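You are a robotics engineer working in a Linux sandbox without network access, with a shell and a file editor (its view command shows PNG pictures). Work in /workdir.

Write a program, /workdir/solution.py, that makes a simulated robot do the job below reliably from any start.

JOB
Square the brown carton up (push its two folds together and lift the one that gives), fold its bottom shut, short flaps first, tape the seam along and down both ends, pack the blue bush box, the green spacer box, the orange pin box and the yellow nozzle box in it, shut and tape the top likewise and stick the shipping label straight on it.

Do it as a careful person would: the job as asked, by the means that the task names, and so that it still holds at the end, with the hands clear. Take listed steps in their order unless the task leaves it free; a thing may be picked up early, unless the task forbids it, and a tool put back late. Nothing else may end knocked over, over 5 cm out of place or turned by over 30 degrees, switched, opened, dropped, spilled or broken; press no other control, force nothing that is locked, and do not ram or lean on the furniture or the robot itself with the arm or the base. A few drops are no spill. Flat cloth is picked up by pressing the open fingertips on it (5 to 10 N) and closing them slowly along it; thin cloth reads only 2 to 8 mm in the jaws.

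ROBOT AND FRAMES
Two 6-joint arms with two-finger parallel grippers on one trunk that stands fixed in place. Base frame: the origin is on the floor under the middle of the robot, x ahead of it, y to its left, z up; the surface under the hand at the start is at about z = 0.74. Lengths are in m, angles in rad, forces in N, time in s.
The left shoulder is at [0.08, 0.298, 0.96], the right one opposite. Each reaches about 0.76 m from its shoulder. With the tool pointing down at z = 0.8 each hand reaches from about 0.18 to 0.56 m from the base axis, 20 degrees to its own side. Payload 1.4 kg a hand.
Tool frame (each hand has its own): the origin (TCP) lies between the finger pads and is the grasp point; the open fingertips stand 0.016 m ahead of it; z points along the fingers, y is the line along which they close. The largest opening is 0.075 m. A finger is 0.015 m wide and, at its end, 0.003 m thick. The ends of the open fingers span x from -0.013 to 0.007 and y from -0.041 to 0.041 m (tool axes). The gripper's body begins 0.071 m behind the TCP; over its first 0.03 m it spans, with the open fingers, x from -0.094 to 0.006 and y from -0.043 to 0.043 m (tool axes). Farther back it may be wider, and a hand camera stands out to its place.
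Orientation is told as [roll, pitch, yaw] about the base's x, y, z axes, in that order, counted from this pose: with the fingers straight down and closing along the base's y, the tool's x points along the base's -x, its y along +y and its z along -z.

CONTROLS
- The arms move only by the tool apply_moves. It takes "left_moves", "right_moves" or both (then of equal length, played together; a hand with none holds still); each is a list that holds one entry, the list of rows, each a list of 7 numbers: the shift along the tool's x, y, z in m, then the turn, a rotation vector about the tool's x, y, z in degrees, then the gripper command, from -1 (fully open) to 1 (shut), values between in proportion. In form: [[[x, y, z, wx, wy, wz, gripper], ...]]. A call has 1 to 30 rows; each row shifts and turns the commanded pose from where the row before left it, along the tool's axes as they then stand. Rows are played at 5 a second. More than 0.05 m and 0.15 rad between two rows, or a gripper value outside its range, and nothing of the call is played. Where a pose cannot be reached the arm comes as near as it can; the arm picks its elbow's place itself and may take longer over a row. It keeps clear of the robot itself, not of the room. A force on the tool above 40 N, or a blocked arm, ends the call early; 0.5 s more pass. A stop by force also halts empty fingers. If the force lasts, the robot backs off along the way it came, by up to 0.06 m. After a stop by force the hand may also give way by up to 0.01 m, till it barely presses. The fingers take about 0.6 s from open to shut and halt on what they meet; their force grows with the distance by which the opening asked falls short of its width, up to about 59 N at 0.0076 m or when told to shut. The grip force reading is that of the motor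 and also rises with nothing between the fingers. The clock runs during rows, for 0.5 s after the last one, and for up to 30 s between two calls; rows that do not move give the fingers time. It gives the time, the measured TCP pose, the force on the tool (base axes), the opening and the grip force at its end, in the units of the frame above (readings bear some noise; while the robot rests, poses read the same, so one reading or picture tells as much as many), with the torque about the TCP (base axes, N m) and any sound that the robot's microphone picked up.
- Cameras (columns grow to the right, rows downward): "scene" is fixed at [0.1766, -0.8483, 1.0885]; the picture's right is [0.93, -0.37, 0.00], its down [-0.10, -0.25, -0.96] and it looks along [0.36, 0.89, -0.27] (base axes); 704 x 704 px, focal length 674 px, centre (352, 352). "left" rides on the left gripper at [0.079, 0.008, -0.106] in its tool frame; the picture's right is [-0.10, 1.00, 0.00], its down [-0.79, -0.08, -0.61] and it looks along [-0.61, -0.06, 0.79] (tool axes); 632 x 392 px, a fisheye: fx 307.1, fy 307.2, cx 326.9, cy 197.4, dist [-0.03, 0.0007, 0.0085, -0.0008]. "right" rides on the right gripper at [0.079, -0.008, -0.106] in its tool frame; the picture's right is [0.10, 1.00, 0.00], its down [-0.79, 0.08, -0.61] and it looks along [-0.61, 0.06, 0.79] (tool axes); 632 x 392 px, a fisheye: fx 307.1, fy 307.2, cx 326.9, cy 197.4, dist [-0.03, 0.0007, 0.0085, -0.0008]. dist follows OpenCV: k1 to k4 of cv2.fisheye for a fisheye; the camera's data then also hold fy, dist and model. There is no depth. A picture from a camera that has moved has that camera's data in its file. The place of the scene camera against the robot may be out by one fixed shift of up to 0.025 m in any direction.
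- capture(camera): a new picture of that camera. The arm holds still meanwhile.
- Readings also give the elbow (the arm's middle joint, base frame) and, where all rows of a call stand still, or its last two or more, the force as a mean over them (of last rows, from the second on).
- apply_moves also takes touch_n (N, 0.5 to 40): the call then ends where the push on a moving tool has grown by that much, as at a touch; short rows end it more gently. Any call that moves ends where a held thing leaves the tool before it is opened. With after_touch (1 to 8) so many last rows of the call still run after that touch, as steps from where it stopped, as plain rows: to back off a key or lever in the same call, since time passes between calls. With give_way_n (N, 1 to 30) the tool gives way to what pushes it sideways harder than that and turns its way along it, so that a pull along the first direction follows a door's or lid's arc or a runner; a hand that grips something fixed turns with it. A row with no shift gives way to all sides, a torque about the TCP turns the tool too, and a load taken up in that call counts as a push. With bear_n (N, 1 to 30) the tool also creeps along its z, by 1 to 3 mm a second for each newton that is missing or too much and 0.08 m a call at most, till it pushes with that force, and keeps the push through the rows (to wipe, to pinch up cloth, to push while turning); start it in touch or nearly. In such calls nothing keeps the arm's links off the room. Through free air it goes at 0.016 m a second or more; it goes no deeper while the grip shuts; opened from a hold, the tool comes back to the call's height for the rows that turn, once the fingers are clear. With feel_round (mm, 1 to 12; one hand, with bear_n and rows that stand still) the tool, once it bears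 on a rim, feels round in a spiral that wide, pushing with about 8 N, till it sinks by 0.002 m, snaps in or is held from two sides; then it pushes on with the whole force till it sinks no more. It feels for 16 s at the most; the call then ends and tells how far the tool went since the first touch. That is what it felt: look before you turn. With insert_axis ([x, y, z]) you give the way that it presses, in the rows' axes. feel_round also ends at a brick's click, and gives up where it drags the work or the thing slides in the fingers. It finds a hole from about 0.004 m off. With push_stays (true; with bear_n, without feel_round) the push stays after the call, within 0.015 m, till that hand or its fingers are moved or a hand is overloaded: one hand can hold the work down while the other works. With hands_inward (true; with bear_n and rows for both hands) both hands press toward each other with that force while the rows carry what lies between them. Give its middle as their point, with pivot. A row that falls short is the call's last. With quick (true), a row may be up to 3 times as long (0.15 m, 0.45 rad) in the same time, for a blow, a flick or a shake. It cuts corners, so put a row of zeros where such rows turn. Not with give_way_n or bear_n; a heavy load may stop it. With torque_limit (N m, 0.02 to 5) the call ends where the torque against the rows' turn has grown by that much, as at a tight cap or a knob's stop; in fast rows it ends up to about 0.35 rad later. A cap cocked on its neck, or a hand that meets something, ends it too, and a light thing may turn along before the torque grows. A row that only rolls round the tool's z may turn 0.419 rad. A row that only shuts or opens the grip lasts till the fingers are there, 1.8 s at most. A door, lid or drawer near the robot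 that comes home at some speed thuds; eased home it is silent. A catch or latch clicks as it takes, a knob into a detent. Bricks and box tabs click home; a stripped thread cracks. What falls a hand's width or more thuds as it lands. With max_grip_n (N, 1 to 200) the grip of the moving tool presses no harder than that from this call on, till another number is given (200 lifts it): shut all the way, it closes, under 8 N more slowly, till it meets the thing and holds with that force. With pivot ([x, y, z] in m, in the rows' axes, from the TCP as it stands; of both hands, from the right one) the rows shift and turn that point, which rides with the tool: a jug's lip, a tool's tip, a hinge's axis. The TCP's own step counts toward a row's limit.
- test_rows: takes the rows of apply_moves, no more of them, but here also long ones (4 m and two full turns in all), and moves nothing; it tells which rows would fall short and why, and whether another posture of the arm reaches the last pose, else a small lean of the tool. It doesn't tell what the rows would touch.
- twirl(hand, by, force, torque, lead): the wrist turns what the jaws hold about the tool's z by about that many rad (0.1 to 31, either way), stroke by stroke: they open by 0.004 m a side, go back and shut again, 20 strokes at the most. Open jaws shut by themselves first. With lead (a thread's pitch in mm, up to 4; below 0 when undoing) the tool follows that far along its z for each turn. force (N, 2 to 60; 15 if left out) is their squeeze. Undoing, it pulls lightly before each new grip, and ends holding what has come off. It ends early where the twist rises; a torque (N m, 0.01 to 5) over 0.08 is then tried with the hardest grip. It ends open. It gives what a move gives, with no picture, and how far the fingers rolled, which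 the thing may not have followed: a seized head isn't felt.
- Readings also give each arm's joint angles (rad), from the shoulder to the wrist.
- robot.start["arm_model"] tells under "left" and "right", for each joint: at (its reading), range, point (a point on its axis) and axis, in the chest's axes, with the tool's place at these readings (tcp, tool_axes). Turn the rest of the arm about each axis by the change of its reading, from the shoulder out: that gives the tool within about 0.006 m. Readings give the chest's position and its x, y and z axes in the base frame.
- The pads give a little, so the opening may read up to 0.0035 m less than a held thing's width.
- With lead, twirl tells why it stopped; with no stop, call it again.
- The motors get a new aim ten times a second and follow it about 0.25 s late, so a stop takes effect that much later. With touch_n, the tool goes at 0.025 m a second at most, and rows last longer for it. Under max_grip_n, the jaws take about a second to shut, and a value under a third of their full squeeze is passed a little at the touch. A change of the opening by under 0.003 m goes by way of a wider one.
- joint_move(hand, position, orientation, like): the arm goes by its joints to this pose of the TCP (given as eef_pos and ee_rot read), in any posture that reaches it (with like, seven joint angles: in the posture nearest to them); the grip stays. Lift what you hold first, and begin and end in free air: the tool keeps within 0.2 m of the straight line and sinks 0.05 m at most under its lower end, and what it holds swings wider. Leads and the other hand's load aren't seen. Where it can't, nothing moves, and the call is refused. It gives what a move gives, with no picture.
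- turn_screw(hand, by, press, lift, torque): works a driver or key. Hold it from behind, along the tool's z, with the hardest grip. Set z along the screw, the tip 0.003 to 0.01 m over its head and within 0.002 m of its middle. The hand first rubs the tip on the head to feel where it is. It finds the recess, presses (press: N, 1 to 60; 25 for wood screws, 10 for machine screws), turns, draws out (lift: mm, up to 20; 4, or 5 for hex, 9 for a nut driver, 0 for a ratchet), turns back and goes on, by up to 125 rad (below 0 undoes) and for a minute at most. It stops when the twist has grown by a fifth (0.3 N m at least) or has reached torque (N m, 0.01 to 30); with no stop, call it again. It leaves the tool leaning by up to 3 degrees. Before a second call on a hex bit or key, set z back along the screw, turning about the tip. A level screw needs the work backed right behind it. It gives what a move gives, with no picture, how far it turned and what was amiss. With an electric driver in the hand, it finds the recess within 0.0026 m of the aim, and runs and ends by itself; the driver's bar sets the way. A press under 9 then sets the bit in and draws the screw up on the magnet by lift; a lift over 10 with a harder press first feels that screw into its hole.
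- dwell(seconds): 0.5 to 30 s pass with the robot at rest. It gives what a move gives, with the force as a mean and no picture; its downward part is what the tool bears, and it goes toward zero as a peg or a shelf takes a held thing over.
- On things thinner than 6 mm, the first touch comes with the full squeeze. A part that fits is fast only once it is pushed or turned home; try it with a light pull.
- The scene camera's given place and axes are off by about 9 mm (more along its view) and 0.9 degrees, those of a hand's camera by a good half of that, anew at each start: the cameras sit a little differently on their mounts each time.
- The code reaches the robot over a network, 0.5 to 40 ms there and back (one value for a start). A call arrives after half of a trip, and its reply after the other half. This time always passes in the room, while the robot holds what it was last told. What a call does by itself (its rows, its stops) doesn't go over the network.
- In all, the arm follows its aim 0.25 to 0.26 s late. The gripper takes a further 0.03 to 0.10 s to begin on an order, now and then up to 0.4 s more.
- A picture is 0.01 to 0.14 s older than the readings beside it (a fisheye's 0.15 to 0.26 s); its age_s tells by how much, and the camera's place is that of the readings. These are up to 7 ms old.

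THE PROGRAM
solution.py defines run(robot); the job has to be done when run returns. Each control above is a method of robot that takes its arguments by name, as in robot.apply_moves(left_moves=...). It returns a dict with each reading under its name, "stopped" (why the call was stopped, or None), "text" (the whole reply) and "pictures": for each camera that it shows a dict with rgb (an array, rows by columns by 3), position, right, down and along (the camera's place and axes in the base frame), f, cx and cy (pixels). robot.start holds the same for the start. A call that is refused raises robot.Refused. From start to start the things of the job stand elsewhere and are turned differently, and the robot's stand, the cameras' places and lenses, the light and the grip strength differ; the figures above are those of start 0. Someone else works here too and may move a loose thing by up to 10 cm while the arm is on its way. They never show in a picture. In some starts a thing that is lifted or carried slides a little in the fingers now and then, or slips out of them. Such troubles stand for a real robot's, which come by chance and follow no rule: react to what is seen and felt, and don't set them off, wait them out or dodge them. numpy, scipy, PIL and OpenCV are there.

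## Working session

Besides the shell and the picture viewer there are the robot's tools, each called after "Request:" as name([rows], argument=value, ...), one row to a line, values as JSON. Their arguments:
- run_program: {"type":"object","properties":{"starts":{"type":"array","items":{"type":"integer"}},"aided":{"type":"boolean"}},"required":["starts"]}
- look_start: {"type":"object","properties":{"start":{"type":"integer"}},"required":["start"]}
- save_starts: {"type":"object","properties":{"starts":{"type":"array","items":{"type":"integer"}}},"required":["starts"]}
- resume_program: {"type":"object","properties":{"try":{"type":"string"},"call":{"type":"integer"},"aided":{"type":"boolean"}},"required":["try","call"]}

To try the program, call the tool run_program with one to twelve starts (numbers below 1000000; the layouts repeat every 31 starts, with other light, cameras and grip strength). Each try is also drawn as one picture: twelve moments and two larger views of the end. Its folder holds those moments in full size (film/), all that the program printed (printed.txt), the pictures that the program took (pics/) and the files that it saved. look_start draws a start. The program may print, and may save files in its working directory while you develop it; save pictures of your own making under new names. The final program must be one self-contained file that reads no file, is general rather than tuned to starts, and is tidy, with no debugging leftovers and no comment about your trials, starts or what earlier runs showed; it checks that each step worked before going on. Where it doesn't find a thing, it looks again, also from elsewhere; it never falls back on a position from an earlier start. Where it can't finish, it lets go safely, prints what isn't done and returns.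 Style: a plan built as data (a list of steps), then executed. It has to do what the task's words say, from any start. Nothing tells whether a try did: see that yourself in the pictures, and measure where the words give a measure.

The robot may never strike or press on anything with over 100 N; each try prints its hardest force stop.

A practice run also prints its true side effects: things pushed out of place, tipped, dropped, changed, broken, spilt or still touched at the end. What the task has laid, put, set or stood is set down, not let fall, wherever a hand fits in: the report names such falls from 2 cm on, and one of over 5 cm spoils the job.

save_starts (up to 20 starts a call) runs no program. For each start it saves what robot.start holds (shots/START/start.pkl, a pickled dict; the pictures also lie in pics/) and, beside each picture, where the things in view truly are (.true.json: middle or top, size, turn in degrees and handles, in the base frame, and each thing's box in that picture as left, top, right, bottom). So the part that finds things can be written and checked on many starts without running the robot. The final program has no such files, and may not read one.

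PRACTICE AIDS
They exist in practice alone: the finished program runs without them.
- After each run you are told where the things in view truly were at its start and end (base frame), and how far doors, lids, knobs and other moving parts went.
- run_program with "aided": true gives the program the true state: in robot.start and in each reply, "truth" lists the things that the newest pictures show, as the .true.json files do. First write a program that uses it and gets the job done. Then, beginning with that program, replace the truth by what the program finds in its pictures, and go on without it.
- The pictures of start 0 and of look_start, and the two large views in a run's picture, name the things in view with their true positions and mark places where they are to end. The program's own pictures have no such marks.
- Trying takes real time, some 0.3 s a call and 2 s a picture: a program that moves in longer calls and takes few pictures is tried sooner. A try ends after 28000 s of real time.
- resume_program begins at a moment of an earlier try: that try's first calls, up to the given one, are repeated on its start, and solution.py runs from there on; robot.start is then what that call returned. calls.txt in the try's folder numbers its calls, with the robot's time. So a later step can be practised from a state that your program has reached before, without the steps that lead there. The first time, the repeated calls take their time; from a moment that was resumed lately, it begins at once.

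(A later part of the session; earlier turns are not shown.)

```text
truly, parts that move: brown carton left bottom flap turns from 90 (shut) to 0 (open) degrees: 0 at the start, 0 to 163.4 on the way, 96.2 at the end; brown carton front bottom flap turns from 90 (shut) to 0 (open) degrees: 0 at the start, -1.8 to 90.3 on the way, 90 at the end; brown carton left wall turns from 90 (shut) to 0 (open) degrees: 2 at the start, 2 to 135 on the way, 88.6 at the end; brown carton back bottom flap turns from 90 (shut) to 0 (open) degrees: 0 at the start, -0.2 to 90.3 on the way, 89.9 at the end; brown carton left top flap turns from 90 (shut) to 0 (open) degrees: 0 at the start, 0 to 0 on the way, 0 at the end; brown carton front top flap turns from 90 (shut) to 0 (open) degrees: 0 at the start, -1.4 to 9.9 on the way, 0.3 at the end; brown carton right bottom flap turns from 90 (shut) to 0 (open) degrees: -0 at the start, -0 to 104.1 on the way, 89.7 at the end; brown carton back wall turns from 90 (shut) to 0 (open) degrees: 178 at the start, 45 to 178 on the way, 91.4 at the end
0#21 1#67 2#96 3#114 4#125 5#221 6#307 FAILED 7 #335 the carton cannot be turned

start 174: the program ran to its end; ended at 1050 s after 664 calls; force stops 0; side effects: none; picture: runs/110_start174/film.png
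truly, at the start (base frame, m): brown carton middle [0.495, -0.23, 0.742], turned -94.0 degrees; blue bush box middle [0.328, -0.015, 0.759], turned -53.0 degrees; brown carton inside top [0.451, -0.226, 0.828], turned -94.0 degrees; green spacer box middle [0.382, 0.097, 0.757], turned -25.0 degrees; orange pin box middle [0.449, -0.015, 0.755], turned 79.0 degrees; yellow nozzle box middle [0.517, 0.093, 0.758], turned 22.0 degrees; shipping label middle [0.606, 0.015, 0.815], turned -97.0 degrees; brown carton left bottom flap middle [0.408, -0.188, 0.749], turned to 0.0 degrees (shut 90.0, open 0.0); brown carton front bottom flap middle [0.402, -0.223, 0.742], turned to 0.0 degrees (shut 90.0, open 0.0); notes bin middle [0.52, 0.265, 0.802], turned -90.0 degrees; brown carton left wall middle [0.498, -0.195, 0.749], turned to 2.0 degrees (shut 90.0, open 0.0); brown carton back bottom flap middle [0.389, -0.392, 0.752], turned to 0.0 degrees (shut 90.0, open 0.0); brown carton right bottom flap middle [0.39, -0.428, 0.745], turned to -0.0 degrees (shut 90.0, open 0.0); brown carton back wall middle [0.483, -0.399, 0.752], turned to 178.0 degrees (shut 90.0, open 0.0); brown carton left top flap middle [0.587, -0.201, 0.749], turned to 0.0 degrees (shut 90.0, open 0.0); brown carton right wall middle [0.48, -0.434, 0.745], turned to 2.0 degrees (shut 90.0, open 0.0)
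truly, at the end (base frame, m): brown carton middle [0.38, -0.199, 0.792], turned 156.0 degrees; shipping label middle [0.39, -0.164, 0.845], turned -116.0 degrees; brown carton front top flap middle [0.398, -0.16, 0.843], turned to 90.1 degrees (shut 90.0, open 0.0); brown carton right top flap middle [0.342, -0.086, 0.834], turned to 96.6 degrees (shut 90.0, open 0.0); brown carton left top flap middle [0.485, -0.152, 0.839], turned to 89.9 degrees (shut 90.0, open 0.0); brown carton back top flap middle [0.43, -0.078, 0.843], turned to 90.1 degrees (shut 90.0, open 0.0); brown carton right wall middle [0.302, -0.069, 0.792], turned to 88.7 degrees (shut 90.0, open 0.0); brown carton front bottom flap middle [0.398, -0.16, 0.742], turned to 90.0 degrees (shut 90.0, open 0.0); notes bin middle [0.52, 0.265, 0.802], turned -90.0 degrees; brown carton left wall middle [0.525, -0.168, 0.792], turned to 88.7 degrees (shut 90.0, open 0.0); brown carton back wall middle [0.447, -0.039, 0.792], turned to 91.3 degrees (shut 90.0, open 0.0)
truly, parts that move: brown carton left bottom flap turns from 90 (shut) to 0 (open) degrees: 0 at the start, 0 to 162.9 on the way, 89.7 at the end; brown carton front bottom flap turns from 90 (shut) to 0 (open) degrees: 0 at the start, -2.3 to 90.3 on the way, 90 at the end; brown carton left wall turns from 90 (shut) to 0 (open) degrees: 2 at the start, 2 to 135 on the way, 88.7 at the end; brown carton back bottom flap turns from 90 (shut) to 0 (open) degrees: 0 at the start, -3.3 to 90.3 on the way, 90 at the end; brown carton right bottom flap turns from 90 (shut) to 0 (open) degrees: -0 at the start, -0 to 106.1 on the way, 89.7 at the end; brown carton back wall turns from 90 (shut) to 0 (open) degrees: 178 at the start, 45 to 178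 on the way, 91.3 at the end; brown carton left top flap turns from 90 (shut) to 0 (open) degrees: 0 at the start, 0 to 98.7 on the way, 89.9 at the end; brown carton right wall turns from 90 (shut) to 0 (open) degrees: 2 at the start, 2 to 135 on the way, 88.7 at the end
0#21 1#67 2#97 3#116 4#137 5#233 6#319 7#360 8#371 9#389 10#407 11#426 12#444 13#541   NOTE #601 t924 lay_strip:285>roll_tape:253 heard: snap, rip
14#617 15#628   NOTE #649 t1017 stick_label:168>travel:78 left hand out of reach, : row 25 (row 25: joint 4 at its end (1 is at the shoulder); short by 0.00
16#659 17#664 DONE 664 [390 -164 845] [1 -33 5] [76 114 0] y-0.5 t0 [0.845, 0.845] tip [-317 360 165] w74.9

start 1006: the program ran to its end; ended at 896 s after 580 calls; force stops 0; side effects: none; picture: runs/110_start1006/film.png
truly, at the start (base frame, m): brown carton middle [0.426, -0.139, 0.742], turned -89.0 degrees; blue bush box middle [0.473, 0.153, 0.759], turned -14.0 degrees; brown carton inside top [0.382, -0.14, 0.828], turned -89.0 degrees; green spacer box middle [0.35, 0.15, 0.757], turned -68.0 degrees; orange pin box middle [0.386, 0.06, 0.755], turned 106.0 degrees; yellow nozzle box middle [0.675, -0.017, 0.758], turned -102.0 degrees; shipping label middle [0.635, 0.121, 0.815], turned -62.0 degrees; brown carton left bottom flap middle [0.336, -0.105, 0.749], turned to 0.0 degrees (shut 90.0, open 0.0); brown carton front bottom flap middle [0.333, -0.14, 0.742], turned to 0.0 degrees (shut 90.0, open 0.0); brown carton left wall middle [0.426, -0.104, 0.749], turned to 2.0 degrees (shut 90.0, open 0.0); brown carton back bottom flap middle [0.335, -0.31, 0.752], turned to 0.0 degrees (shut 90.0, open 0.0); brown carton left top flap middle [0.516, -0.102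, 0.749], turned to 0.0 degrees (shut 90.0, open 0.0); brown carton back wall middle [0.429, -0.309, 0.752], turned to 178.0 degrees (shut 90.0, open 0.0); brown carton front top flap middle [0.52, -0.137, 0.742], turned to 0.0 degrees (shut 90.0, open 0.0); brown carton right bottom flap middle [0.34, -0.345, 0.745], turned to -0.0 degrees (shut 90.0, open 0.0); brown carton right wall middle [0.429, -0.344, 0.745], turned to 2.0 degrees (shut 90.0, open 0.0)
truly, at the end (base frame, m): brown carton middle [0.491, -0.189, 0.792], turned 86.0 degrees; shipping label middle [0.635, 0.121, 0.815], turned -62.0 degrees; brown carton front top flap middle [0.514, -0.191, 0.88], turned to 32.0 degrees (shut 90.0, open 0.0); brown carton left top flap middle [0.573, -0.277, 0.84], turned to 88.3 degrees (shut 90.0, open 0.0); brown carton right top flap middle [0.583, -0.119, 0.835], turned to 95.5 degrees (shut 90.0, open 0.0); brown carton right wall middle [0.587, -0.076, 0.792], turned to 91.5 degrees (shut 90.0, open 0.0); brown carton back top flap middle [0.636, -0.205, 0.876], turned to 40.1 degrees (shut 90.0, open 0.0); brown carton left wall middle [0.569, -0.319, 0.792], turned to 91.5 degrees (shut 90.0, open 0.0); brown carton left bottom flap middle [0.573, -0.276, 0.745], turned to 89.7 degrees (shut 90.0, open 0.0); notes bin middle [0.52, 0.315, 0.802], turned -90.0 degrees; label feeder middle [0.658, 0.134, 0.777], turned -62.0 degrees; brown carton back wall middle [0.664, -0.207, 0.792], turned to 88.5 degrees (shut 90.0, open 0.0)
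truly, parts that move: brown carton left bottom flap turns from 90 (shut) to 0 (open) degrees: 0 at the start, 0 to 159.8 on the way, 89.7 at the end; brown carton front bottom flap turns from 90 (shut) to 0 (open) degrees: 0 at the start, -2.5 to 90.3 on the way, 90 at the end; brown carton left wall turns from 90 (shut) to 0 (open) degrees: 2 at the start, 2 to 135 on the way, 91.5 at the end; brown carton back bottom flap turns from 90 (shut) to 0 (open) degrees: 0 at the start, -1.5 to 90.3 on the way, 90 at the end; brown carton left top flap turns from 90 (shut) to 0 (open) degrees: 0 at the start, -0.2 to 98 on the way, 88.3 at the end; brown carton back wall turns from 90 (shut) to 0 (open) degrees: 178 at the start, 45 to 178 on the way, 88.5 at the end; brown carton front top flap turns from 90 (shut) to 0 (open) degrees: 0 at the start, -2.1 to 90.3 on the way, 32 at the end; brown carton right bottom flap turns from 90 (shut) to 0 (open) degrees: -0 at the start, -0 to 99.9 on the way, 89.7 at the end
0#21 1#34 2#64 3#84 4#105 5#201 6#287 7#324 8#325 9#344 10#362 11#380 12#398 13#494   NOTE #538 t812 tape_seam:323>lay_strip:283 stopped in row 6 (left hand): the held thing left the tool
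FAILED 14 #580 the carton does not stand as it should

start 185: the program ran to its end; ended at 989 s after 635 calls; force stops 0; side effects: none; picture: runs/110_start185/film.png
truly, at the start (base frame, m): brown carton middle [0.438, -0.189, 0.742], turned -80.0 degrees; blue bush box middle [0.371, 0.037, 0.759], turned -40.0 degrees; brown carton inside top [0.394, -0.197, 0.828], turned -80.0 degrees; green spacer box middle [0.5, 0.005, 0.757], turned 61.0 degrees; orange pin box middle [0.593, -0.016, 0.755], turned 180.0 degrees; yellow nozzle box middle [0.51, 0.101, 0.758], turned -166.0 degrees; shipping label middle [0.714, 0.073, 0.815], turned -69.0 degrees; brown carton left bottom flap middle [0.344, -0.17, 0.749], turned to 0.0 degrees (shut 90.0, open 0.0); brown carton front bottom flap middle [0.346, -0.205, 0.742], turned to 0.0 degrees (shut 90.0, open 0.0); brown carton left wall middle [0.432, -0.154, 0.749], turned to 2.0 degrees (shut 90.0, open 0.0); brown carton back bottom flap middle [0.375, -0.372, 0.752], turned to 0.0 degrees (shut 90.0, open 0.0); brown carton back wall middle [0.468, -0.356, 0.752], turned to 178.0 degrees (shut 90.0, open 0.0); brown carton right bottom flap middle [0.385, -0.406, 0.745], turned to -0.0 degrees (shut 90.0, open 0.0); brown carton left top flap middle [0.521, -0.139, 0.749], turned to 0.0 degrees (shut 90.0, open 0.0); brown carton front top flap middle [0.531, -0.173, 0.742], turned to 0.0 degrees (shut 90.0, open 0.0); brown carton right wall middle [0.474, -0.391, 0.745], turned to 2.0 degrees (shut 90.0, open 0.0)
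truly, at the end (base frame, m): brown carton middle [0.381, -0.207, 0.792], turned 156.0 degrees; brown carton inside top [0.417, -0.128, 0.748], turned 156.0 degrees; shipping label middle [0.392, -0.171, 0.845], turned -115.0 degrees; brown carton front top flap middle [0.399, -0.168, 0.843], turned to 90.1 degrees (shut 90.0, open 0.0); brown carton right top flap middle [0.344, -0.094, 0.833], turned to 98.0 degrees (shut 90.0, open 0.0); brown carton left top flap middle [0.487, -0.16, 0.839], turned to 89.8 degrees (shut 90.0, open 0.0); brown carton back top flap middle [0.432, -0.087, 0.843], turned to 90.1 degrees (shut 90.0, open 0.0); brown carton right wall middle [0.305, -0.077, 0.792], turned to 88.8 degrees (shut 90.0, open 0.0); brown carton front bottom flap middle [0.399, -0.168, 0.742], turned to 90.0 degrees (shut 90.0, open 0.0); brown carton left wall middle [0.527, -0.177, 0.792], turned to 88.8 degrees (shut 90.0, open 0.0); notes bin middle [0.57, 0.265, 0.802], turned -90.0 degrees; brown carton back wall middle [0.45, -0.047, 0.792], turned to 91.2 degrees (shut 90.0, open 0.0); red tape gun middle [0.539, -0.577, 0.769], turned 19.0 degrees
truly, parts that move: brown carton left bottom flap turns from 90 (shut) to 0 (open) degrees: 0 at the start, 0 to 161.7 on the way, 89.7 at the end; brown carton front bottom flap turns from 90 (shut) to 0 (open) degrees: 0 at the start, -1.9 to 90.3 on the way, 90 at the end; brown carton left wall turns from 90 (shut) to 0 (open) degrees: 2 at the start, 2 to 135 on the way, 88.8 at the end; brown carton back bottom flap turns from 90 (shut) to 0 (open) degrees: 0 at the start, -1.5 to 90.3 on the way, 90 at the end; brown carton back wall turns from 90 (shut) to 0 (open) degrees: 178 at the start,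 45 to 178 on the way, 91.2 at the end; brown carton right bottom flap turns from 90 (shut) to 0 (open) degrees: -0 at the start, -0 to 100.4 on the way, 89.7 at the end; brown carton left top flap turns from 90 (shut) to 0 (open) degrees: 0 at the start, 0 to 98.1 on the way, 89.8 at the end; brown carton front top flap turns from 90 (shut) to 0 (open) degrees: 0 at the start, -1.4 to 90.3 on the way, 90.1 at the end
0#21 1#55 2#84 3#103 4#114 5#210 6#297 7#335 8#346 9#364 10#382 11#400 12#419 13#515 14#590 15#601 16#630 17#635 DONE 635 [392 -171 845] [-3 -38 5] [76 114 0] y-0.2 t0 [0.845, 0.845] tip [-319 369 168] w74.8

start 2000: the program ran to its end; ended at 1139 s after 736 calls; force stops 0; side effects: none; picture: runs/110_start2000/film.png
truly, at the start (base frame, m): blue bush box middle [0.381, 0.021, 0.759], turned 163.0 degrees; brown carton inside top [0.461, -0.172, 0.828], turned -118.0 degrees; green spacer box middle [0.343, 0.125, 0.757], turned -125.0 degrees; orange pin box middle [0.478, 0.011, 0.755], turned 15.0 degrees; yellow nozzle box middle [0.545, 0.111, 0.758], turned -72.0 degrees; shipping label middle [0.648, 0.082, 0.815], turned -80.0 degrees; brown carton front bottom flap middle [0.417, -0.149, 0.742], turned to 0.0 degrees (shut 90.0, open 0.0); brown carton back bottom flap middle [0.338, -0.299, 0.752], turned to 0.0 degrees (shut 90.0, open 0.0); brown carton left bottom flap middle [0.437, -0.12, 0.749], turned to 0.0 degrees (shut 90.0, open 0.0); brown carton right bottom flap middle [0.325, -0.332, 0.745], turned to -0.0 degrees (shut 90.0, open 0.0); notes bin middle [0.52, 0.265, 0.802], turned -90.0 degrees; brown carton back wall middle [0.421, -0.343, 0.752], turned to 178.0 degrees (shut 90.0, open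 0.0); brown carton left wall middle [0.517, -0.162, 0.749], turned to 2.0 degrees (shut 90.0, open 0.0); brown carton right wall middle [0.405, -0.374, 0.745], turned to 2.0 degrees (shut 90.0, open 0.0); brown carton front top flap middle [0.583, -0.236, 0.742], turned to 0.0 degrees (shut 90.0, open 0.0); label feeder middle [0.674, 0.086, 0.777], turned -80.0 degrees
truly, at the end (base frame, m): brown carton middle [0.38, -0.209, 0.792], turned 152.0 degrees; shipping label middle [0.404, -0.163, 0.845], turned -119.0 degrees; brown carton front top flap middle [0.4, -0.171, 0.843], turned to 90.2 degrees (shut 90.0, open 0.0); brown carton right top flap middle [0.35, -0.094, 0.835], turned to 95.4 degrees (shut 90.0, open 0.0); brown carton left top flap middle [0.488, -0.17, 0.839], turned to 89.9 degrees (shut 90.0, open 0.0); notes bin middle [0.52, 0.265, 0.802], turned -90.0 degrees; brown carton back top flap middle [0.438, -0.093, 0.843], turned to 90.1 degrees (shut 90.0, open 0.0); brown carton right wall middle [0.312, -0.074, 0.792], turned to 88.7 degrees (shut 90.0, open 0.0); brown carton front bottom flap middle [0.4, -0.171, 0.742], turned to 90.0 degrees (shut 90.0, open 0.0); brown carton left wall middle [0.527, -0.189, 0.792], turned to 88.7 degrees (shut 90.0, open 0.0); brown carton back wall middle [0.458, -0.054, 0.792], turned to 91.3 degrees (shut 90.0, open 0.0); red tape gun middle [0.505, -0.574, 0.769], turned 16.0 degrees
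truly, parts that move: brown carton front bottom flap turns from 90 (shut) to 0 (open) degrees: 0 at the start, -2 to 90.3 on the way, 90 at the end; brown carton back bottom flap turns from 90 (shut) to 0 (open) degrees: 0 at the start, -0.5 to 90.3 on the way, 90 at the end; brown carton left bottom flap turns from 90 (shut) to 0 (open) degrees: 0 at the start, 0 to 157.3 on the way, 89.7 at the end; brown carton right bottom flap turns from 90 (shut) to 0 (open) degrees: -0 at the start, -0 to 108.3 on the way, 89.7 at the end; brown carton back wall turns from 90 (shut) to 0 (open) degrees: 178 at the start, 45 to 178 on the way, 91.3 at the end; brown carton left wall turns from 90 (shut) to 0 (open) degrees: 2 at the start, 2 to 135 on the way, 88.7 at the end; brown carton right wall turns from 90 (shut) to 0 (open) degrees: 2 at the start, 2 to 135 on the way, 88.7 at the end; brown carton front top flap turns from 90 (shut) to 0 (open) degrees: 0 at the start, -1.9 to 90.3 on the way, 90.2 at the end
0#21 1#45 2#75 3#94 4#115 5#211 6#297 7#335 8#346 9#366 10#385 11#415 12#434 13#530 NOT TAPED 14#691 15#702 16#731 17#736 DONE 736 [404 -163 845] [2 -37 5] [76 114 0] y-0.8 t0 [0.845, 0.845] tip [-345 334 166] w75.0

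start 2001: the program ran to its end; ended at 1282 s after 827 calls; force stops 0; side effects: none; picture: runs/110_start2001/film.png
truly, at the start (base frame, m): brown carton middle [0.448, -0.19, 0.742], turned -62.0 degrees; blue bush box middle [0.32, 0.007, 0.759], turned -47.0 degrees; brown carton inside top [0.409, -0.211, 0.828], turned -62.0 degrees; green spacer box middle [0.341, 0.112, 0.757], turned -100.0 degrees; orange pin box middle [0.432, 0.05, 0.755], turned -172.0 degrees; yellow nozzle box middle [0.633, -0.106, 0.758], turned 93.0 degrees; shipping label middle [0.55, 0.047, 0.815], turned -77.0 degrees; brown carton left bottom flap middle [0.352, -0.202, 0.749], turned to 0.0 degrees (shut 90.0, open 0.0); brown carton front bottom flap middle [0.365, -0.235, 0.742], turned to 0.0 degrees (shut 90.0, open 0.0); brown carton left wall middle [0.431, -0.159, 0.749], turned to 2.0 degrees (shut 90.0, open 0.0); brown carton back bottom flap middle [0.446, -0.384, 0.752], turned to 0.0 degrees (shut 90.0, open 0.0); brown carton back wall middle [0.528, -0.34, 0.752], turned to 178.0 degrees (shut 90.0, open 0.0); brown carton right bottom flap middle [0.466, -0.414, 0.745], turned to -0.0 degrees (shut 90.0, open 0.0); brown carton left top flap middle [0.511, -0.117, 0.749], turned to 0.0 degrees (shut 90.0, open 0.0); brown carton front top flap middle [0.531, -0.146, 0.742], turned to 0.0 degrees (shut 90.0, open 0.0); notes bin middle [0.47, 0.265, 0.802], turned -90.0 degrees
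truly, at the end (base frame, m): brown carton middle [0.378, -0.215, 0.792], turned 154.0 degrees; brown carton inside top [0.416, -0.137, 0.748], turned 154.0 degrees; shipping label middle [0.398, -0.173, 0.845], turned -117.0 degrees; brown carton front top flap middle [0.397, -0.176, 0.843], turned to 90.2 degrees (shut 90.0, open 0.0); brown carton right top flap middle [0.344, -0.1, 0.835], turned to 95.6 degrees (shut 90.0, open 0.0); notes bin middle [0.469, 0.268, 0.802], turned -91.0 degrees; brown carton left top flap middle [0.485, -0.172, 0.839], turned to 89.9 degrees (shut 90.0, open 0.0); brown carton back top flap middle [0.432, -0.096, 0.843], turned to 90.1 degrees (shut 90.0, open 0.0); brown carton right wall middle [0.305, -0.082, 0.792], turned to 88.6 degrees (shut 90.0, open 0.0); brown carton front bottom flap middle [0.397, -0.176, 0.742], turned to 90.0 degrees (shut 90.0, open 0.0); brown carton left wall middle [0.524, -0.19, 0.792], turned to 88.6 degrees (shut 90.0, open 0.0); brown carton back wall middle [0.451, -0.058, 0.792], turned to 91.4 degrees (shut 90.0, open 0.0); red tape gun middle [0.429, -0.654, 0.769], turned 4.0 degrees
truly, parts that move: brown carton left bottom flap turns from 90 (shut) to 0 (open) degrees: 0 at the start, 0 to 161.9 on the way, 89.7 at the end; brown carton front bottom flap turns from 90 (shut) to 0 (open) degrees: 0 at the start, -4.2 to 90.3 on the way, 90 at the end; brown carton left wall turns from 90 (shut) to 0 (open) degrees: 2 at the start, 2 to 135 on the way, 88.6 at the end; brown carton back bottom flap turns from 90 (shut) to 0 (open) degrees: 0 at the start, -3.1 to 90.3 on the way, 90 at the end; brown carton back wall turns from 90 (shut) to 0 (open) degrees: 178 at the start, 45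 to 178 on the way, 91.4 at the end; brown carton right bottom flap turns from 90 (shut) to 0 (open) degrees: -0 at the start, -0 to 101.4 on the way, 89.7 at the end; brown carton left top flap turns from 90 (shut) to 0 (open) degrees: 0 at the start, 0 to 99.1 on the way, 89.9 at the end; brown carton front top flap turns from 90 (shut) to 0 (open) degrees: 0 at the start, -1.5 to 90.3 on the way, 90.2 at the end
0#21 1#57 2#87 3#106 4#117 5#213 6#299   NOTE #324 t543 travel_both:97>travel:78 right hand out of reach, : row 14 (row 14: joint 4 at its end (1 is at the shoulder); short by 0.0
7#340 8#351 9#369 10#388 11#406 12#435 13#531 NOT TAPED NOT TAPED 14#778 15#789 16#822 17#827 DONE 827 [398 -173 845] [-1 -32 5] [76 114 0] y-1.0 t0 [0.844, 0.845] tip [-334 364 158] w74.6

start 2002: the program ran to its end; ended at 1045 s after 657 calls; force stops 0; side effects: none; picture: runs/110_start2002/film.png
truly, at the start (base frame, m): blue bush box middle [0.386, -0.048, 0.759], turned 119.0 degrees; brown carton inside top [0.535, -0.179, 0.828], turned -121.0 degrees; green spacer box middle [0.385, 0.119, 0.757], turned 171.0 degrees; orange pin box middle [0.482, 0.009, 0.755], turned -160.0 degrees; yellow nozzle box middle [0.582, 0.023, 0.758], turned 91.0 degrees; shipping label middle [0.682, 0.108, 0.815], turned -94.0 degrees; brown carton back bottom flap middle [0.406, -0.3, 0.752], turned to 0.0 degrees (shut 90.0, open 0.0); brown carton right bottom flap middle [0.391, -0.332, 0.745], turned to -0.0 degrees (shut 90.0, open 0.0); brown carton front bottom flap middle [0.493, -0.154, 0.742], turned to 0.0 degrees (shut 90.0, open 0.0); brown carton back wall middle [0.486, -0.348, 0.752], turned to 178.0 degrees (shut 90.0, open 0.0);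 brown carton right wall middle [0.468, -0.378, 0.745], turned to 2.0 degrees (shut 90.0, open 0.0); brown carton left bottom flap middle [0.514, -0.126, 0.749], turned to 0.0 degrees (shut 90.0, open 0.0); brown carton left wall middle [0.591, -0.172, 0.749], turned to 2.0 degrees (shut 90.0, open 0.0); brown carton back top flap middle [0.567, -0.396, 0.752], turned to 0.0 degrees (shut 90.0, open 0.0); brown carton right top flap middle [0.546, -0.424, 0.745], turned to -0.0 degrees (shut 90.0, open 0.0); brown carton front top flap middle [0.654, -0.25, 0.742], turned to 0.0 degrees (shut 90.0, open 0.0)
truly, at the end (base frame, m): brown carton middle [0.397, -0.203, 0.792], turned 155.0 degrees; shipping label middle [0.414, -0.16, 0.845], turned -116.0 degrees; brown carton front top flap middle [0.415, -0.163, 0.843], turned to 90.1 degrees (shut 90.0, open 0.0); brown carton right top flap middle [0.36, -0.089, 0.836], turned to 94.0 degrees (shut 90.0, open 0.0); brown carton left top flap middle [0.502, -0.157, 0.839], turned to 89.9 degrees (shut 90.0, open 0.0); brown carton right wall middle [0.321, -0.072, 0.792], turned to 88.4 degrees (shut 90.0, open 0.0); brown carton back top flap middle [0.448, -0.082, 0.843], turned to 90.0 degrees (shut 90.0, open 0.0); brown carton front bottom flap middle [0.415, -0.163, 0.742], turned to 90.0 degrees (shut 90.0, open 0.0); notes bin middle [0.57, 0.265, 0.802], turned -90.0 degrees; brown carton left wall middle [0.542, -0.174, 0.792], turned to 88.4 degrees (shut 90.0, open 0.0); brown carton back wall middle [0.466, -0.043, 0.792], turned to 91.6 degrees (shut 90.0, open 0.0)
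truly, parts that move: brown carton back bottom flap turns from 90 (shut) to 0 (open) degrees: 0 at the start, -2.4 to 90.3 on the way, 90 at the end; brown carton right bottom flap turns from 90 (shut) to 0 (open) degrees: -0 at the start, -0 to 103.2 on the way, 89.7 at the end; brown carton front bottom flap turns from 90 (shut) to 0 (open) degrees: 0 at the start, -4 to 90.3 on the way, 90 at the end; brown carton back wall turns from 90 (shut) to 0 (open) degrees: 178 at the start, 45 to 178 on the way, 91.6 at the end; brown carton right wall turns from 90 (shut) to 0 (open) degrees: 2 at the start, 2 to 135 on the way, 88.4 at the end; brown carton left bottom flap turns from 90 (shut) to 0 (open) degrees: 0 at the start, 0 to 160.1 on the way, 89.7 at the end; brown carton left wall turns from 90 (shut) to 0 (open) degrees: 2 at the start, 2 to 135 on the way, 88.4 at the end; brown carton back top flap turns from 90 (shut) to 0 (open) degrees: 0 at the start, -1.5 to 90.2 on the way, 90 at the end
0#21 1#55 2#84 3#104 4#125 5#221 6#307 7#344 8#355 9#373 10#391 11#410 12#440 13#536 14#612 15#623 16#652 17#657 DONE 657 [414 -160 845] [4 -34 5] [76 114 0] y-0.6 t0 [0.845, 0.845] tip [-333 347 164] w74.9

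start 2003: the program ran to its end; ended at 1035 s after 655 calls; force stops 1, the hardest at 40 N; side effects: none; picture: runs/110_start2003/film.png
truly, at the start (base frame, m): brown carton middle [0.495, -0.23, 0.742], turned -94.0 degrees; blue bush box middle [0.328, -0.015, 0.759], turned -53.0 degrees; brown carton inside top [0.451, -0.226, 0.828], turned -94.0 degrees; green spacer box middle [0.382, 0.097, 0.757], turned -25.0 degrees; orange pin box middle [0.449, -0.015, 0.755], turned 79.0 degrees; yellow nozzle box middle [0.517, 0.093, 0.758], turned 22.0 degrees; shipping label middle [0.606, 0.015, 0.815], turned -97.0 degrees; brown carton left bottom flap middle [0.408, -0.188, 0.749], turned to 0.0 degrees (shut 90.0, open 0.0); brown carton front bottom flap middle [0.402, -0.223, 0.742], turned to 0.0 degrees (shut 90.0, open 0.0); brown carton left wall middle [0.498, -0.195, 0.749], turned to 2.0 degrees (shut 90.0, open 0.0); brown carton back bottom flap middle [0.389, -0.392, 0.752], turned to 0.0 degrees (shut 90.0, open 0.0); notes bin middle [0.52, 0.265, 0.802], turned -90.0 degrees; brown carton right bottom flap middle [0.39, -0.428, 0.745], turned to -0.0 degrees (shut 90.0, open 0.0); brown carton back wall middle [0.483, -0.399, 0.752], turned to 178.0 degrees (shut 90.0, open 0.0); brown carton left top flap middle [0.587, -0.201, 0.749], turned to 0.0 degrees (shut 90.0, open 0.0); brown carton right wall middle [0.48, -0.434, 0.745], turned to 2.0 degrees (shut 90.0, open 0.0)
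truly, at the end (base frame, m): brown carton middle [0.385, -0.212, 0.792], turned 157.0 degrees; shipping label middle [0.394, -0.172, 0.845], turned -115.0 degrees; brown carton front top flap middle [0.401, -0.172, 0.843], turned to 90.1 degrees (shut 90.0, open 0.0); brown carton right top flap middle [0.343, -0.099, 0.833], turned to 98.5 degrees (shut 90.0, open 0.0); brown carton left top flap middle [0.488, -0.162, 0.839], turned to 89.8 degrees (shut 90.0, open 0.0); brown carton right wall middle [0.303, -0.084, 0.792], turned to 88.3 degrees (shut 90.0, open 0.0); brown carton back top flap middle [0.431, -0.089, 0.843], turned to 90.1 degrees (shut 90.0, open 0.0); notes bin middle [0.52, 0.265, 0.802], turned -90.0 degrees; brown carton left wall middle [0.528, -0.177, 0.792], turned to 88.3 degrees (shut 90.0, open 0.0); brown carton back wall middle [0.447, -0.05, 0.792], turned to 91.7 degrees (shut 90.0, open 0.0)
truly, parts that move: brown carton left bottom flap turns from 90 (shut) to 0 (open) degrees: 0 at the start, 0 to 164.8 on the way, 89.7 at the end; brown carton front bottom flap turns from 90 (shut) to 0 (open) degrees: 0 at the start, -2.7 to 90.3 on the way, 90 at the end; brown carton left wall turns from 90 (shut) to 0 (open) degrees: 2 at the start, 2 to 135 on the way, 88.3 at the end; brown carton back bottom flap turns from 90 (shut) to 0 (open) degrees: 0 at the start, -1.6 to 90.3 on the way, 90 at the end; brown carton right bottom flap turns from 90 (shut) to 0 (open) degrees: -0 at the start, -0 to 99.6 on the way, 89.7 at the end; brown carton back wall turns from 90 (shut) to 0 (open) degrees: 178 at the start, 45 to 178 on the way, 91.7 at the end; brown carton left top flap turns from 90 (shut) to 0 (open) degrees: 0 at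 the start, 0 to 99.8 on the way, 89.8 at the end; brown carton right wall turns from 90 (shut) to 0 (open) degrees: 2 at the start, 2 to 135 on the way, 88.3 at the end
0#21 1#45 2#74 3#95 4#106 5#202 6#289 7#327 8#338 9#363 10#381 11#400 12#418 13#524   NOTE #583 t896 lay_strip:285>roll_tape:253 heard: snap, rip
14#599 15#620   NOTE #627 t977 stick_label:149>take_label:137 stopped in row 5 (left hand): the force on the tool passed its limit at 40 N (the readings are from after the stop); the
16#650 17#655 DONE 655 [394 -172 845] [0 -28 5] [76 114 0] y-0.7 t0 [0.845, 0.845] tip [-318 379 163] w75.0
```

```bash
cd /workdir && grep -n "^== 7" runs/110_start177/log.txt; sed -n '/^== 7/,$p' runs/110_start177/log.txt | cut -c1-260; echo; cat src/i_carton.py | sed -n '150,330p'
```

```text
361:== 7 turn the carton over
== 7 turn the carton over
#308 t488 locate_carton:90>look_round:46 left
#309 t488 locate_carton:90>look_round:46 right
#310 t488 locate_carton:90>look_round:46 scene
   fit card [488 -71] [-26.0, 1.0, 90.0, 90.0, 90.0, 89.0, -0.0, -2.0, -2.0, 0.0] a0.82 n456
#311 t496 travel_both:97>travel:78 |l [539 29 882] F[-8 1 0] w0.0 c[447 -154 876] t90 in[487 -77 921] y-27.0 bbf=90 fbf=90 lbf=97 rbf=90 rw=89
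#312 t503 travel_both:97>travel:78 |r [420 -232 901] F[3 0 -2] w75.0 c[447 -154 876] t90 in[487 -77 921] y-27.0 bbf=90 fbf=90 lbf=97 rbf=90 rw=89
#313 t506 travel_both:97>travel:78 |r [433 -186 877] F[-2 -1 4] w60.0 c[447 -154 876] t90 in[487 -77 921] y-27.0 bbf=90 fbf=90 lbf=97 rbf=90 rw=89
#314 t506 locate_carton:90>look_round:46 left
#315 t506 locate_carton:90>look_round:46 right
#316 t506 locate_carton:90>look_round:46 scene
   fit card [488 -70] [-26.0, 2.0, 90.0, 88.0, 90.0, 88.0, -0.0, -2.0, -0.0, -0.0] a0.89 n374
#317 t508 tip_over:303>roll:269 |l [524 11 891] F[8 5 2] w0.0 |r [444 -165 879] F[-4 -6 -3] w60.0 c[448 -151 876] t90 in[485 -73 921] y-26.0 bbf=90 fbf=90 lbf=97 rbf=90 rw=89
#318 t515 tip_over:303>roll:272 |l [465 -47 872] F[-1 1 -1] w0.0 |r [431 -243 860] F[-2 0 3] w60.0 c[424 -227 920] t89 in[471 -150 955] y-12.0 bbf=90 fbf=90 lbf=96 rbf=90 rw=89
#319 t516 tip_over:303>roll:272 |l [470 -26 868] F[2 -1 -2] w0.0 |r [428 -264 860] F[-1 2 1] w60.0 c[291 -175 858] t90 in[268 -89 896] y1.0 bbf=90 fbf=90 rbf=90 rw=89
#320 t523 go_and_see:117>travel:78 |l [449 80 989] F[-2 0 0] w0.0 c[291 -174 858] t91 in[267 -88 896] y2.0 bbf=90 fbf=90 rbf=90 rw=89
#321 t530 go_and_see:117>travel:78 |r [308 -197 1038] F[0 0 -1] w60.0 c[291 -174 858] t91 in[267 -88 896] y2.0 bbf=90 fbf=90 lbf=96 rbf=90 rw=89
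#322 t534 go_and_see:117>travel:78 |r [321 -200 1059] F[2 0 2] w60.0 c[291 -174 858] t91 in[267 -88 896] y2.0 bbf=90 fbf=90 lbf=96 rbf=90 rw=89
#323 t534 tip_over:307>look_round:46 left
#324 t534 tip_over:307>look_round:46 right
#325 t534 tip_over:307>look_round:46 scene
#326 t545 go_and_see:117>travel:78 |l [446 81 989] F[3 0 1] w0.0 c[291 -174 858] t91 in[267 -88 896] y2.0 bbf=90 fbf=90 rbf=90 rw=89
#327 t549 go_and_see:117>travel:78 |r [340 -293 1058] F[-1 1 -1] w60.0 c[291 -174 858] t91 in[267 -88 896] y2.0 bbf=90 fbf=90 rbf=90 rw=89
#328 t549 locate_carton:90>look_round:46 left
#329 t549 locate_carton:90>look_round:46 right
#330 t549 locate_carton:90>look_round:46 scene
#331 t557 go_and_see:117>travel:78 |l [292 24 993] F[2 -2 0] w0.0 c[291 -174 858] t91 in[267 -88 896] y2.0 bbf=90 fbf=90 rbf=90 rw=89
#332 t562 go_and_see:117>travel:78 |r [270 -113 1063] F[-1 -3 -2] w60.0 c[291 -174 858] t91 in[267 -88 896] y2.0 bbf=90 fbf=90 rbf=90 rw=89
#333 t562 locate_carton:90>look_round:46 left
#334 t562 locate_carton:90>look_round:46 right
#335 t562 locate_carton:90>look_round:46 scene

def squeezing(tube, angle, force, off=-0.004, up=0.0, **pace):
    """The leg in which both hands push the folds together with the walls at `angle`.

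    The left one also bears down, so that it does not slide up the rising wall."""
    pushes = {"left": -force * vec(0, 1, np.interp(angle, (7, 14, 32, 43, 55), (0.15, 0.45, 0.65, 0.6, 0))),
              "right": force * turn(EX, -0.42 * angle) @ EY}
    leg = {h: loaded(h, cradle(h, tube, angle, off, up), tube.R @ pushes[h]) for h in HANDS}
    return {**leg, **{h + "_gap": cradle_gap(h, angle) for h in HANDS}, **pace}


def pop_open(job, force):
    """Push the folds together and lift the one that gives; tells whether it has given."""
    arms, wall = job.arms, job.bench.wall
    leg = partial(squeezing, tube_of(job.bench.flat))
    stages = ((4, 11, -0.004, 2), (7, force, -0.004, 3), (14, force - 1, -0.004, 3), (22, force - 3, -0.004, 3),
              (32, force - 6, -0.002, 4), (43, 9, 0, 1), (55, 6, 0, 1))
    stopped = arms.play([{**leg(wall, 0, 0.007, -0.004), "left_gap": WIDE_CRADLE, "right_gap": WIDE_CRADLE},
                         leg(wall, 0, up=-0.004, rows=4), leg(wall, 6, up=-0.003, rows=2)]
                        + [leg(angle, push, off, rows=rows) for angle, push, off, rows in stages if angle > wall], speed=0.08)
    span = np.linalg.norm(arms.pose("left") @ TIP - arms.pose("right") @ (TIP - arms.width("right") / 2 * EY))
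    return not stopped and span < 0.385 and sum(arms.lag(h, arms.aim(h)) for h in HANDS) > 0.014


def raise_walls(job, tube):
    """Bring the walls upright, and the carton along to where the left hand has room to clamp it; returns that place."""
    def room(place):
        middle = place.moved(0.11 * EZ)
        return best_of("left", (30, 45, 60), lambda pitch: [clamp("left", middle, HALF_LONG + 0.025, pitch, 62)], obstacles)[0]

    arms, obstacles = job.arms, job.bench.obstacles("carton")
    places = [tube @ Pose(-shift * EY) for shift in np.linspace(0, 0.06, 5)]
    goal = first_good(((room(place), place) for place in places), 0.012)[1]
    for stage in ((60, 6, 0.002), (70, 5, 0.002), (80, 4, 0.002), (88, 2, 0.002)):
        # The left fingertip may have ridden up the wall, where it would jam if it were forced down.
        ridden = (arms.pose("left") @ TIP)[2] - TABLE - 0.004
        if arms.play([{**squeezing(tube, *stage), "left": squeezing(tube, *stage, ridden)["left"]}], speed=0.06):
            return None
    along = [{"left": cradle("left", tube, 90, 0.006, 0.03)},
             {"left": cradle("left", goal, 90, -0.012, 0.03), "right": cradle("right", goal, 88, 0.002)}]
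    away = [{"left": cradle("left", goal, 90, off, up)} for off, up in ((0.006, 0.035), (0.012, 0.06), (0.05, 0.14))]
    if arms.play(along + away, speed=0.1):
        return None
    job.bench.flat, job.bench.carton = flat_of(goal), Block(goal, (-HALF_TUBE, HALF_TUBE, -HALF_LONG, HALF_LONG, 0, 2 * HALF_SHORT))
    return goal


def lay_flat(job):
    """Let the walls down again and take the hands off."""
    leg = partial(squeezing, tube_of(job.bench.flat))
    job.arms.play([leg(32, 0, 0.004), leg(14, 0, 0), leg(0, 0, 0.004, 0.003)], speed=0.08)
    job.arms.play([{h: job.arms.pose(h).moved(0.07 * EZ) for h in HANDS}], speed=0.08)


def fold_past_square(job, tube):
    """Fold the opened carton well past square, so that it springs back no further than that; returns its shape."""
    job.travel("left", resting("left"))
    over = [{"right": loaded("right", cradle("right", tube, angle), -3 * EZ)} for angle in (100, 112, 124, 132, 140)]
    back = [{"right": cradle("right", tube, *way)} for way in ((125,), (110,), (95,), (82, 0.008, 0.01), (72, 0.02, 0.06))]
    job.arms.play(over + [{**over[-1], "rows": 20}] + back, speed=0.1)
    return find_resting(job, tube, ON_ITS_SIDE, step_back=1)


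def square_again(job, shape):
    """Fold the lying carton past square once more."""
    angle = 90 - shape.values[3]
    tube = shape.place @ Pose(HALF_SHORT * cos(angle) * EY)
    job.travel("right", cradle("right", tube, angle, 0.02, 0.05), cradle_gap("right", angle))
    job.arms.go("right", cradle("right", tube, angle, 0.004), *(cradle("right", tube, a) for a in np.linspace(angle, 90, 3)), speed=0.08)
    return fold_past_square(job, tube)


def square_up(job):
    bench = job.bench
    for force in (18, 18, 20, 23, 26, 20):
        slide_flat(job)
        job.travel_both({h: cradle(h, tube_of(bench.flat), bench.wall, 0.007, 0.05) for h in HANDS}, WIDE_CRADLE)
        planned = bench.flat
        find_flat(job)
        if planned.apart(bench.flat)[0] > 0.02:
            continue
        tube = pop_open(job, force) and raise_walls(job, tube_of(bench.flat))
        if not tube:
            lay_flat(job)
        elif fold_past_square(job, tube):
            bench.flat = None
            return
        find_flat(job)
    raise Failed("the carton does not open")


def rolling(shape, start, end, obstacles):
    """The margin left and the hands' poses as they close in on the carton, roll it a quarter turn and leave it."""
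    corners = start.inv() @ shape.build(shape.values)
    half = HALF_LONG if np.ptp(corners[:, 1]) > HALF_LONG + HALF_SHORT else HALF_SHORT
    way = [(start, 0, 0.022), (start, 0, 0)]
    for share in np.linspace(0, 1, 7):
        place = start.toward(end, share)
        place.p[2] = TABLE + 0.018 - np.min(corners @ turn(EY, 90 * share)[2])
        way.append((place, 90 * share, 0))
    way += [(end, 90, 0), (end, 90, 0.022)]

    def track(hand, style):
        slant, pitch, share = style
        return [clamp(hand, place, half + off, pitch - share * rolled, slant) for place, rolled, off in way]

    best = {h: best_of(h, CLAMP_STYLES[h], partial(track, h), obstacles, CLAMP_GAPS[h], 0.015) for h in HANDS}
    return min(room for room, _ in best.values()), (end, {h: track(h, best[h][1]) for h in HANDS})


def roll(arms, tracks, force):
    """Clamp the carton, closing in further by what the hands found missing, and lead them along their tracks."""
    def across(leg):
        return leg["right"] @ TIP - leg["left"] @ TIP

    def clamping(leg, deeper=0.0, **pace):
        inward = {h: SIDE[h] * unit(across(leg)) for h in HANDS}
        return {**{h: loaded(h, leg[h].moved(deeper * inward[h]), force * inward[h]) for h in HANDS}, **pace}

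    free = [dict(zip(tracks, poses)) for poses in zip(*tracks.values())]
    arms.play([free[1], clamping(free[1], rows=3)], speed=0.1)
    missing = np.linalg.norm(across(free[1])) - np.linalg.norm(across({h: arms.pose(h) for h in HANDS}))
    held = partial(clamping, deeper=np.clip(missing / 2, 0, 0.008))
    if arms.play([held(free[1], rows=2), *map(held, free[2:-2]), held(free[-2], speed=0.04), *free[-2:]], speed=0.1, spin=25):
        apart = 0.025 * unit(arms.pose("left").p - arms.pose("right").p)
        arms.play([{h: arms.pose(h).moved(SIDE[h] * apart) for h in HANDS}], speed=0.03)


def landing_places(bench, goal):
    nearest = min(0, max(bench.edge + 0.1 - goal.p[0], -0.04))
    return [goal.moved(vec(x, y, 0)).turned(EZ, yaw) for x in (0, nearest) for y in (0, -0.035, -0.07) for yaw in (0, 10, -10)]


def tip_over(job, before, after, grip, goal):
    """Roll the carton a quarter turn away, about the left hand's fingertips, and set it down near the goal.

    `grip` is where the hands clamp it, from its middle. Returns its shape."""
    bench = job.bench
    obstacles, shape = bench.obstacles("carton"), find_resting(job, bench.carton.pose, before)

    def gripped(shape):
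        return shape.place @ Pose(grip + vec(0, -grip[2] * sin(shape.values[3]) * (before is ON_ITS_SIDE), before[1]))

    for attempt in range(6):
        if shape and before is ON_ITS_SIDE and shape.values[3] > 7:
            shape = square_again(job, shape)
        if not shape:
            break
        start = gripped(shape)
        ends = (place @ Pose(turn(EY, 90) @ grip + after[1] * EZ) for place in landing_places(bench, goal))
        end, tracks = first_good((rolling(shape, start, end, obstacles) for end in ends), 0.011)[1]
        job.travel_both({h: tracks[h][0] for h in HANDS}, CLAMP_GAPS)
        shape = find_resting(job, shape.place, before)
        if shape and start.is_near(gripped(shape), 0.01, 0.05):
            roll(job.arms, {h: [gripped(shape) @ start.inv() @ pose if i < 3 else pose for i, pose in enumerate(tracks[h])]
                            for h in HANDS}, min(8 + attempt, 11))
            place = end @ Pose(-turn(EY, 90) @ grip - after[1] * EZ)
            bench.carton = block_round(carton_shape((*place.p[:2], place.yaw), *after))
            views = look_round(job, end.p, 1)
            fits = [fit_carton(job, views, place, *form, shear_spread=20) for form in (after, before)]
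            turned = fits[0].agreement > fits[1].agreement
            shape = find_resting(job, place, after if turned else before, views=views)
            if shape and turned:
                return shape
    raise Failed("the carton cannot be turned")


def stand_bottom_up(job):
    bench = job.bench
    goal = placed(bench.work.p[0] + 0.01, (bench.carton.pose.p[1] + bench.work.p[1]) / 2, -12)
    shape = tip_over(job, ON_ITS_SIDE, CROSSWISE, 0.02 * EZ, goal)
    bench.stand(shape.place.turned(EZ, -90).moved((HALF_TUBE + HINGE) * EZ), OPEN)


def turn_over(job):
    """Roll the carton onto its far end, and on from there onto its taped bottom."""
    bench, (x, y, _) = job.bench, job.bench.work.p
    tip_over(job, BOTTOM_UP, ON_ITS_END, 0.005 * EZ, placed(x + 0.025, y, -22))
    shape = tip_over(job, ON_ITS_END, UPRIGHT, -0.025 * EX, placed(x, y, -25))
    bench.bottom_down = True
    bench.stand(shape.place.moved((HALF_SHUT + HINGE) * EZ), OPEN)
```

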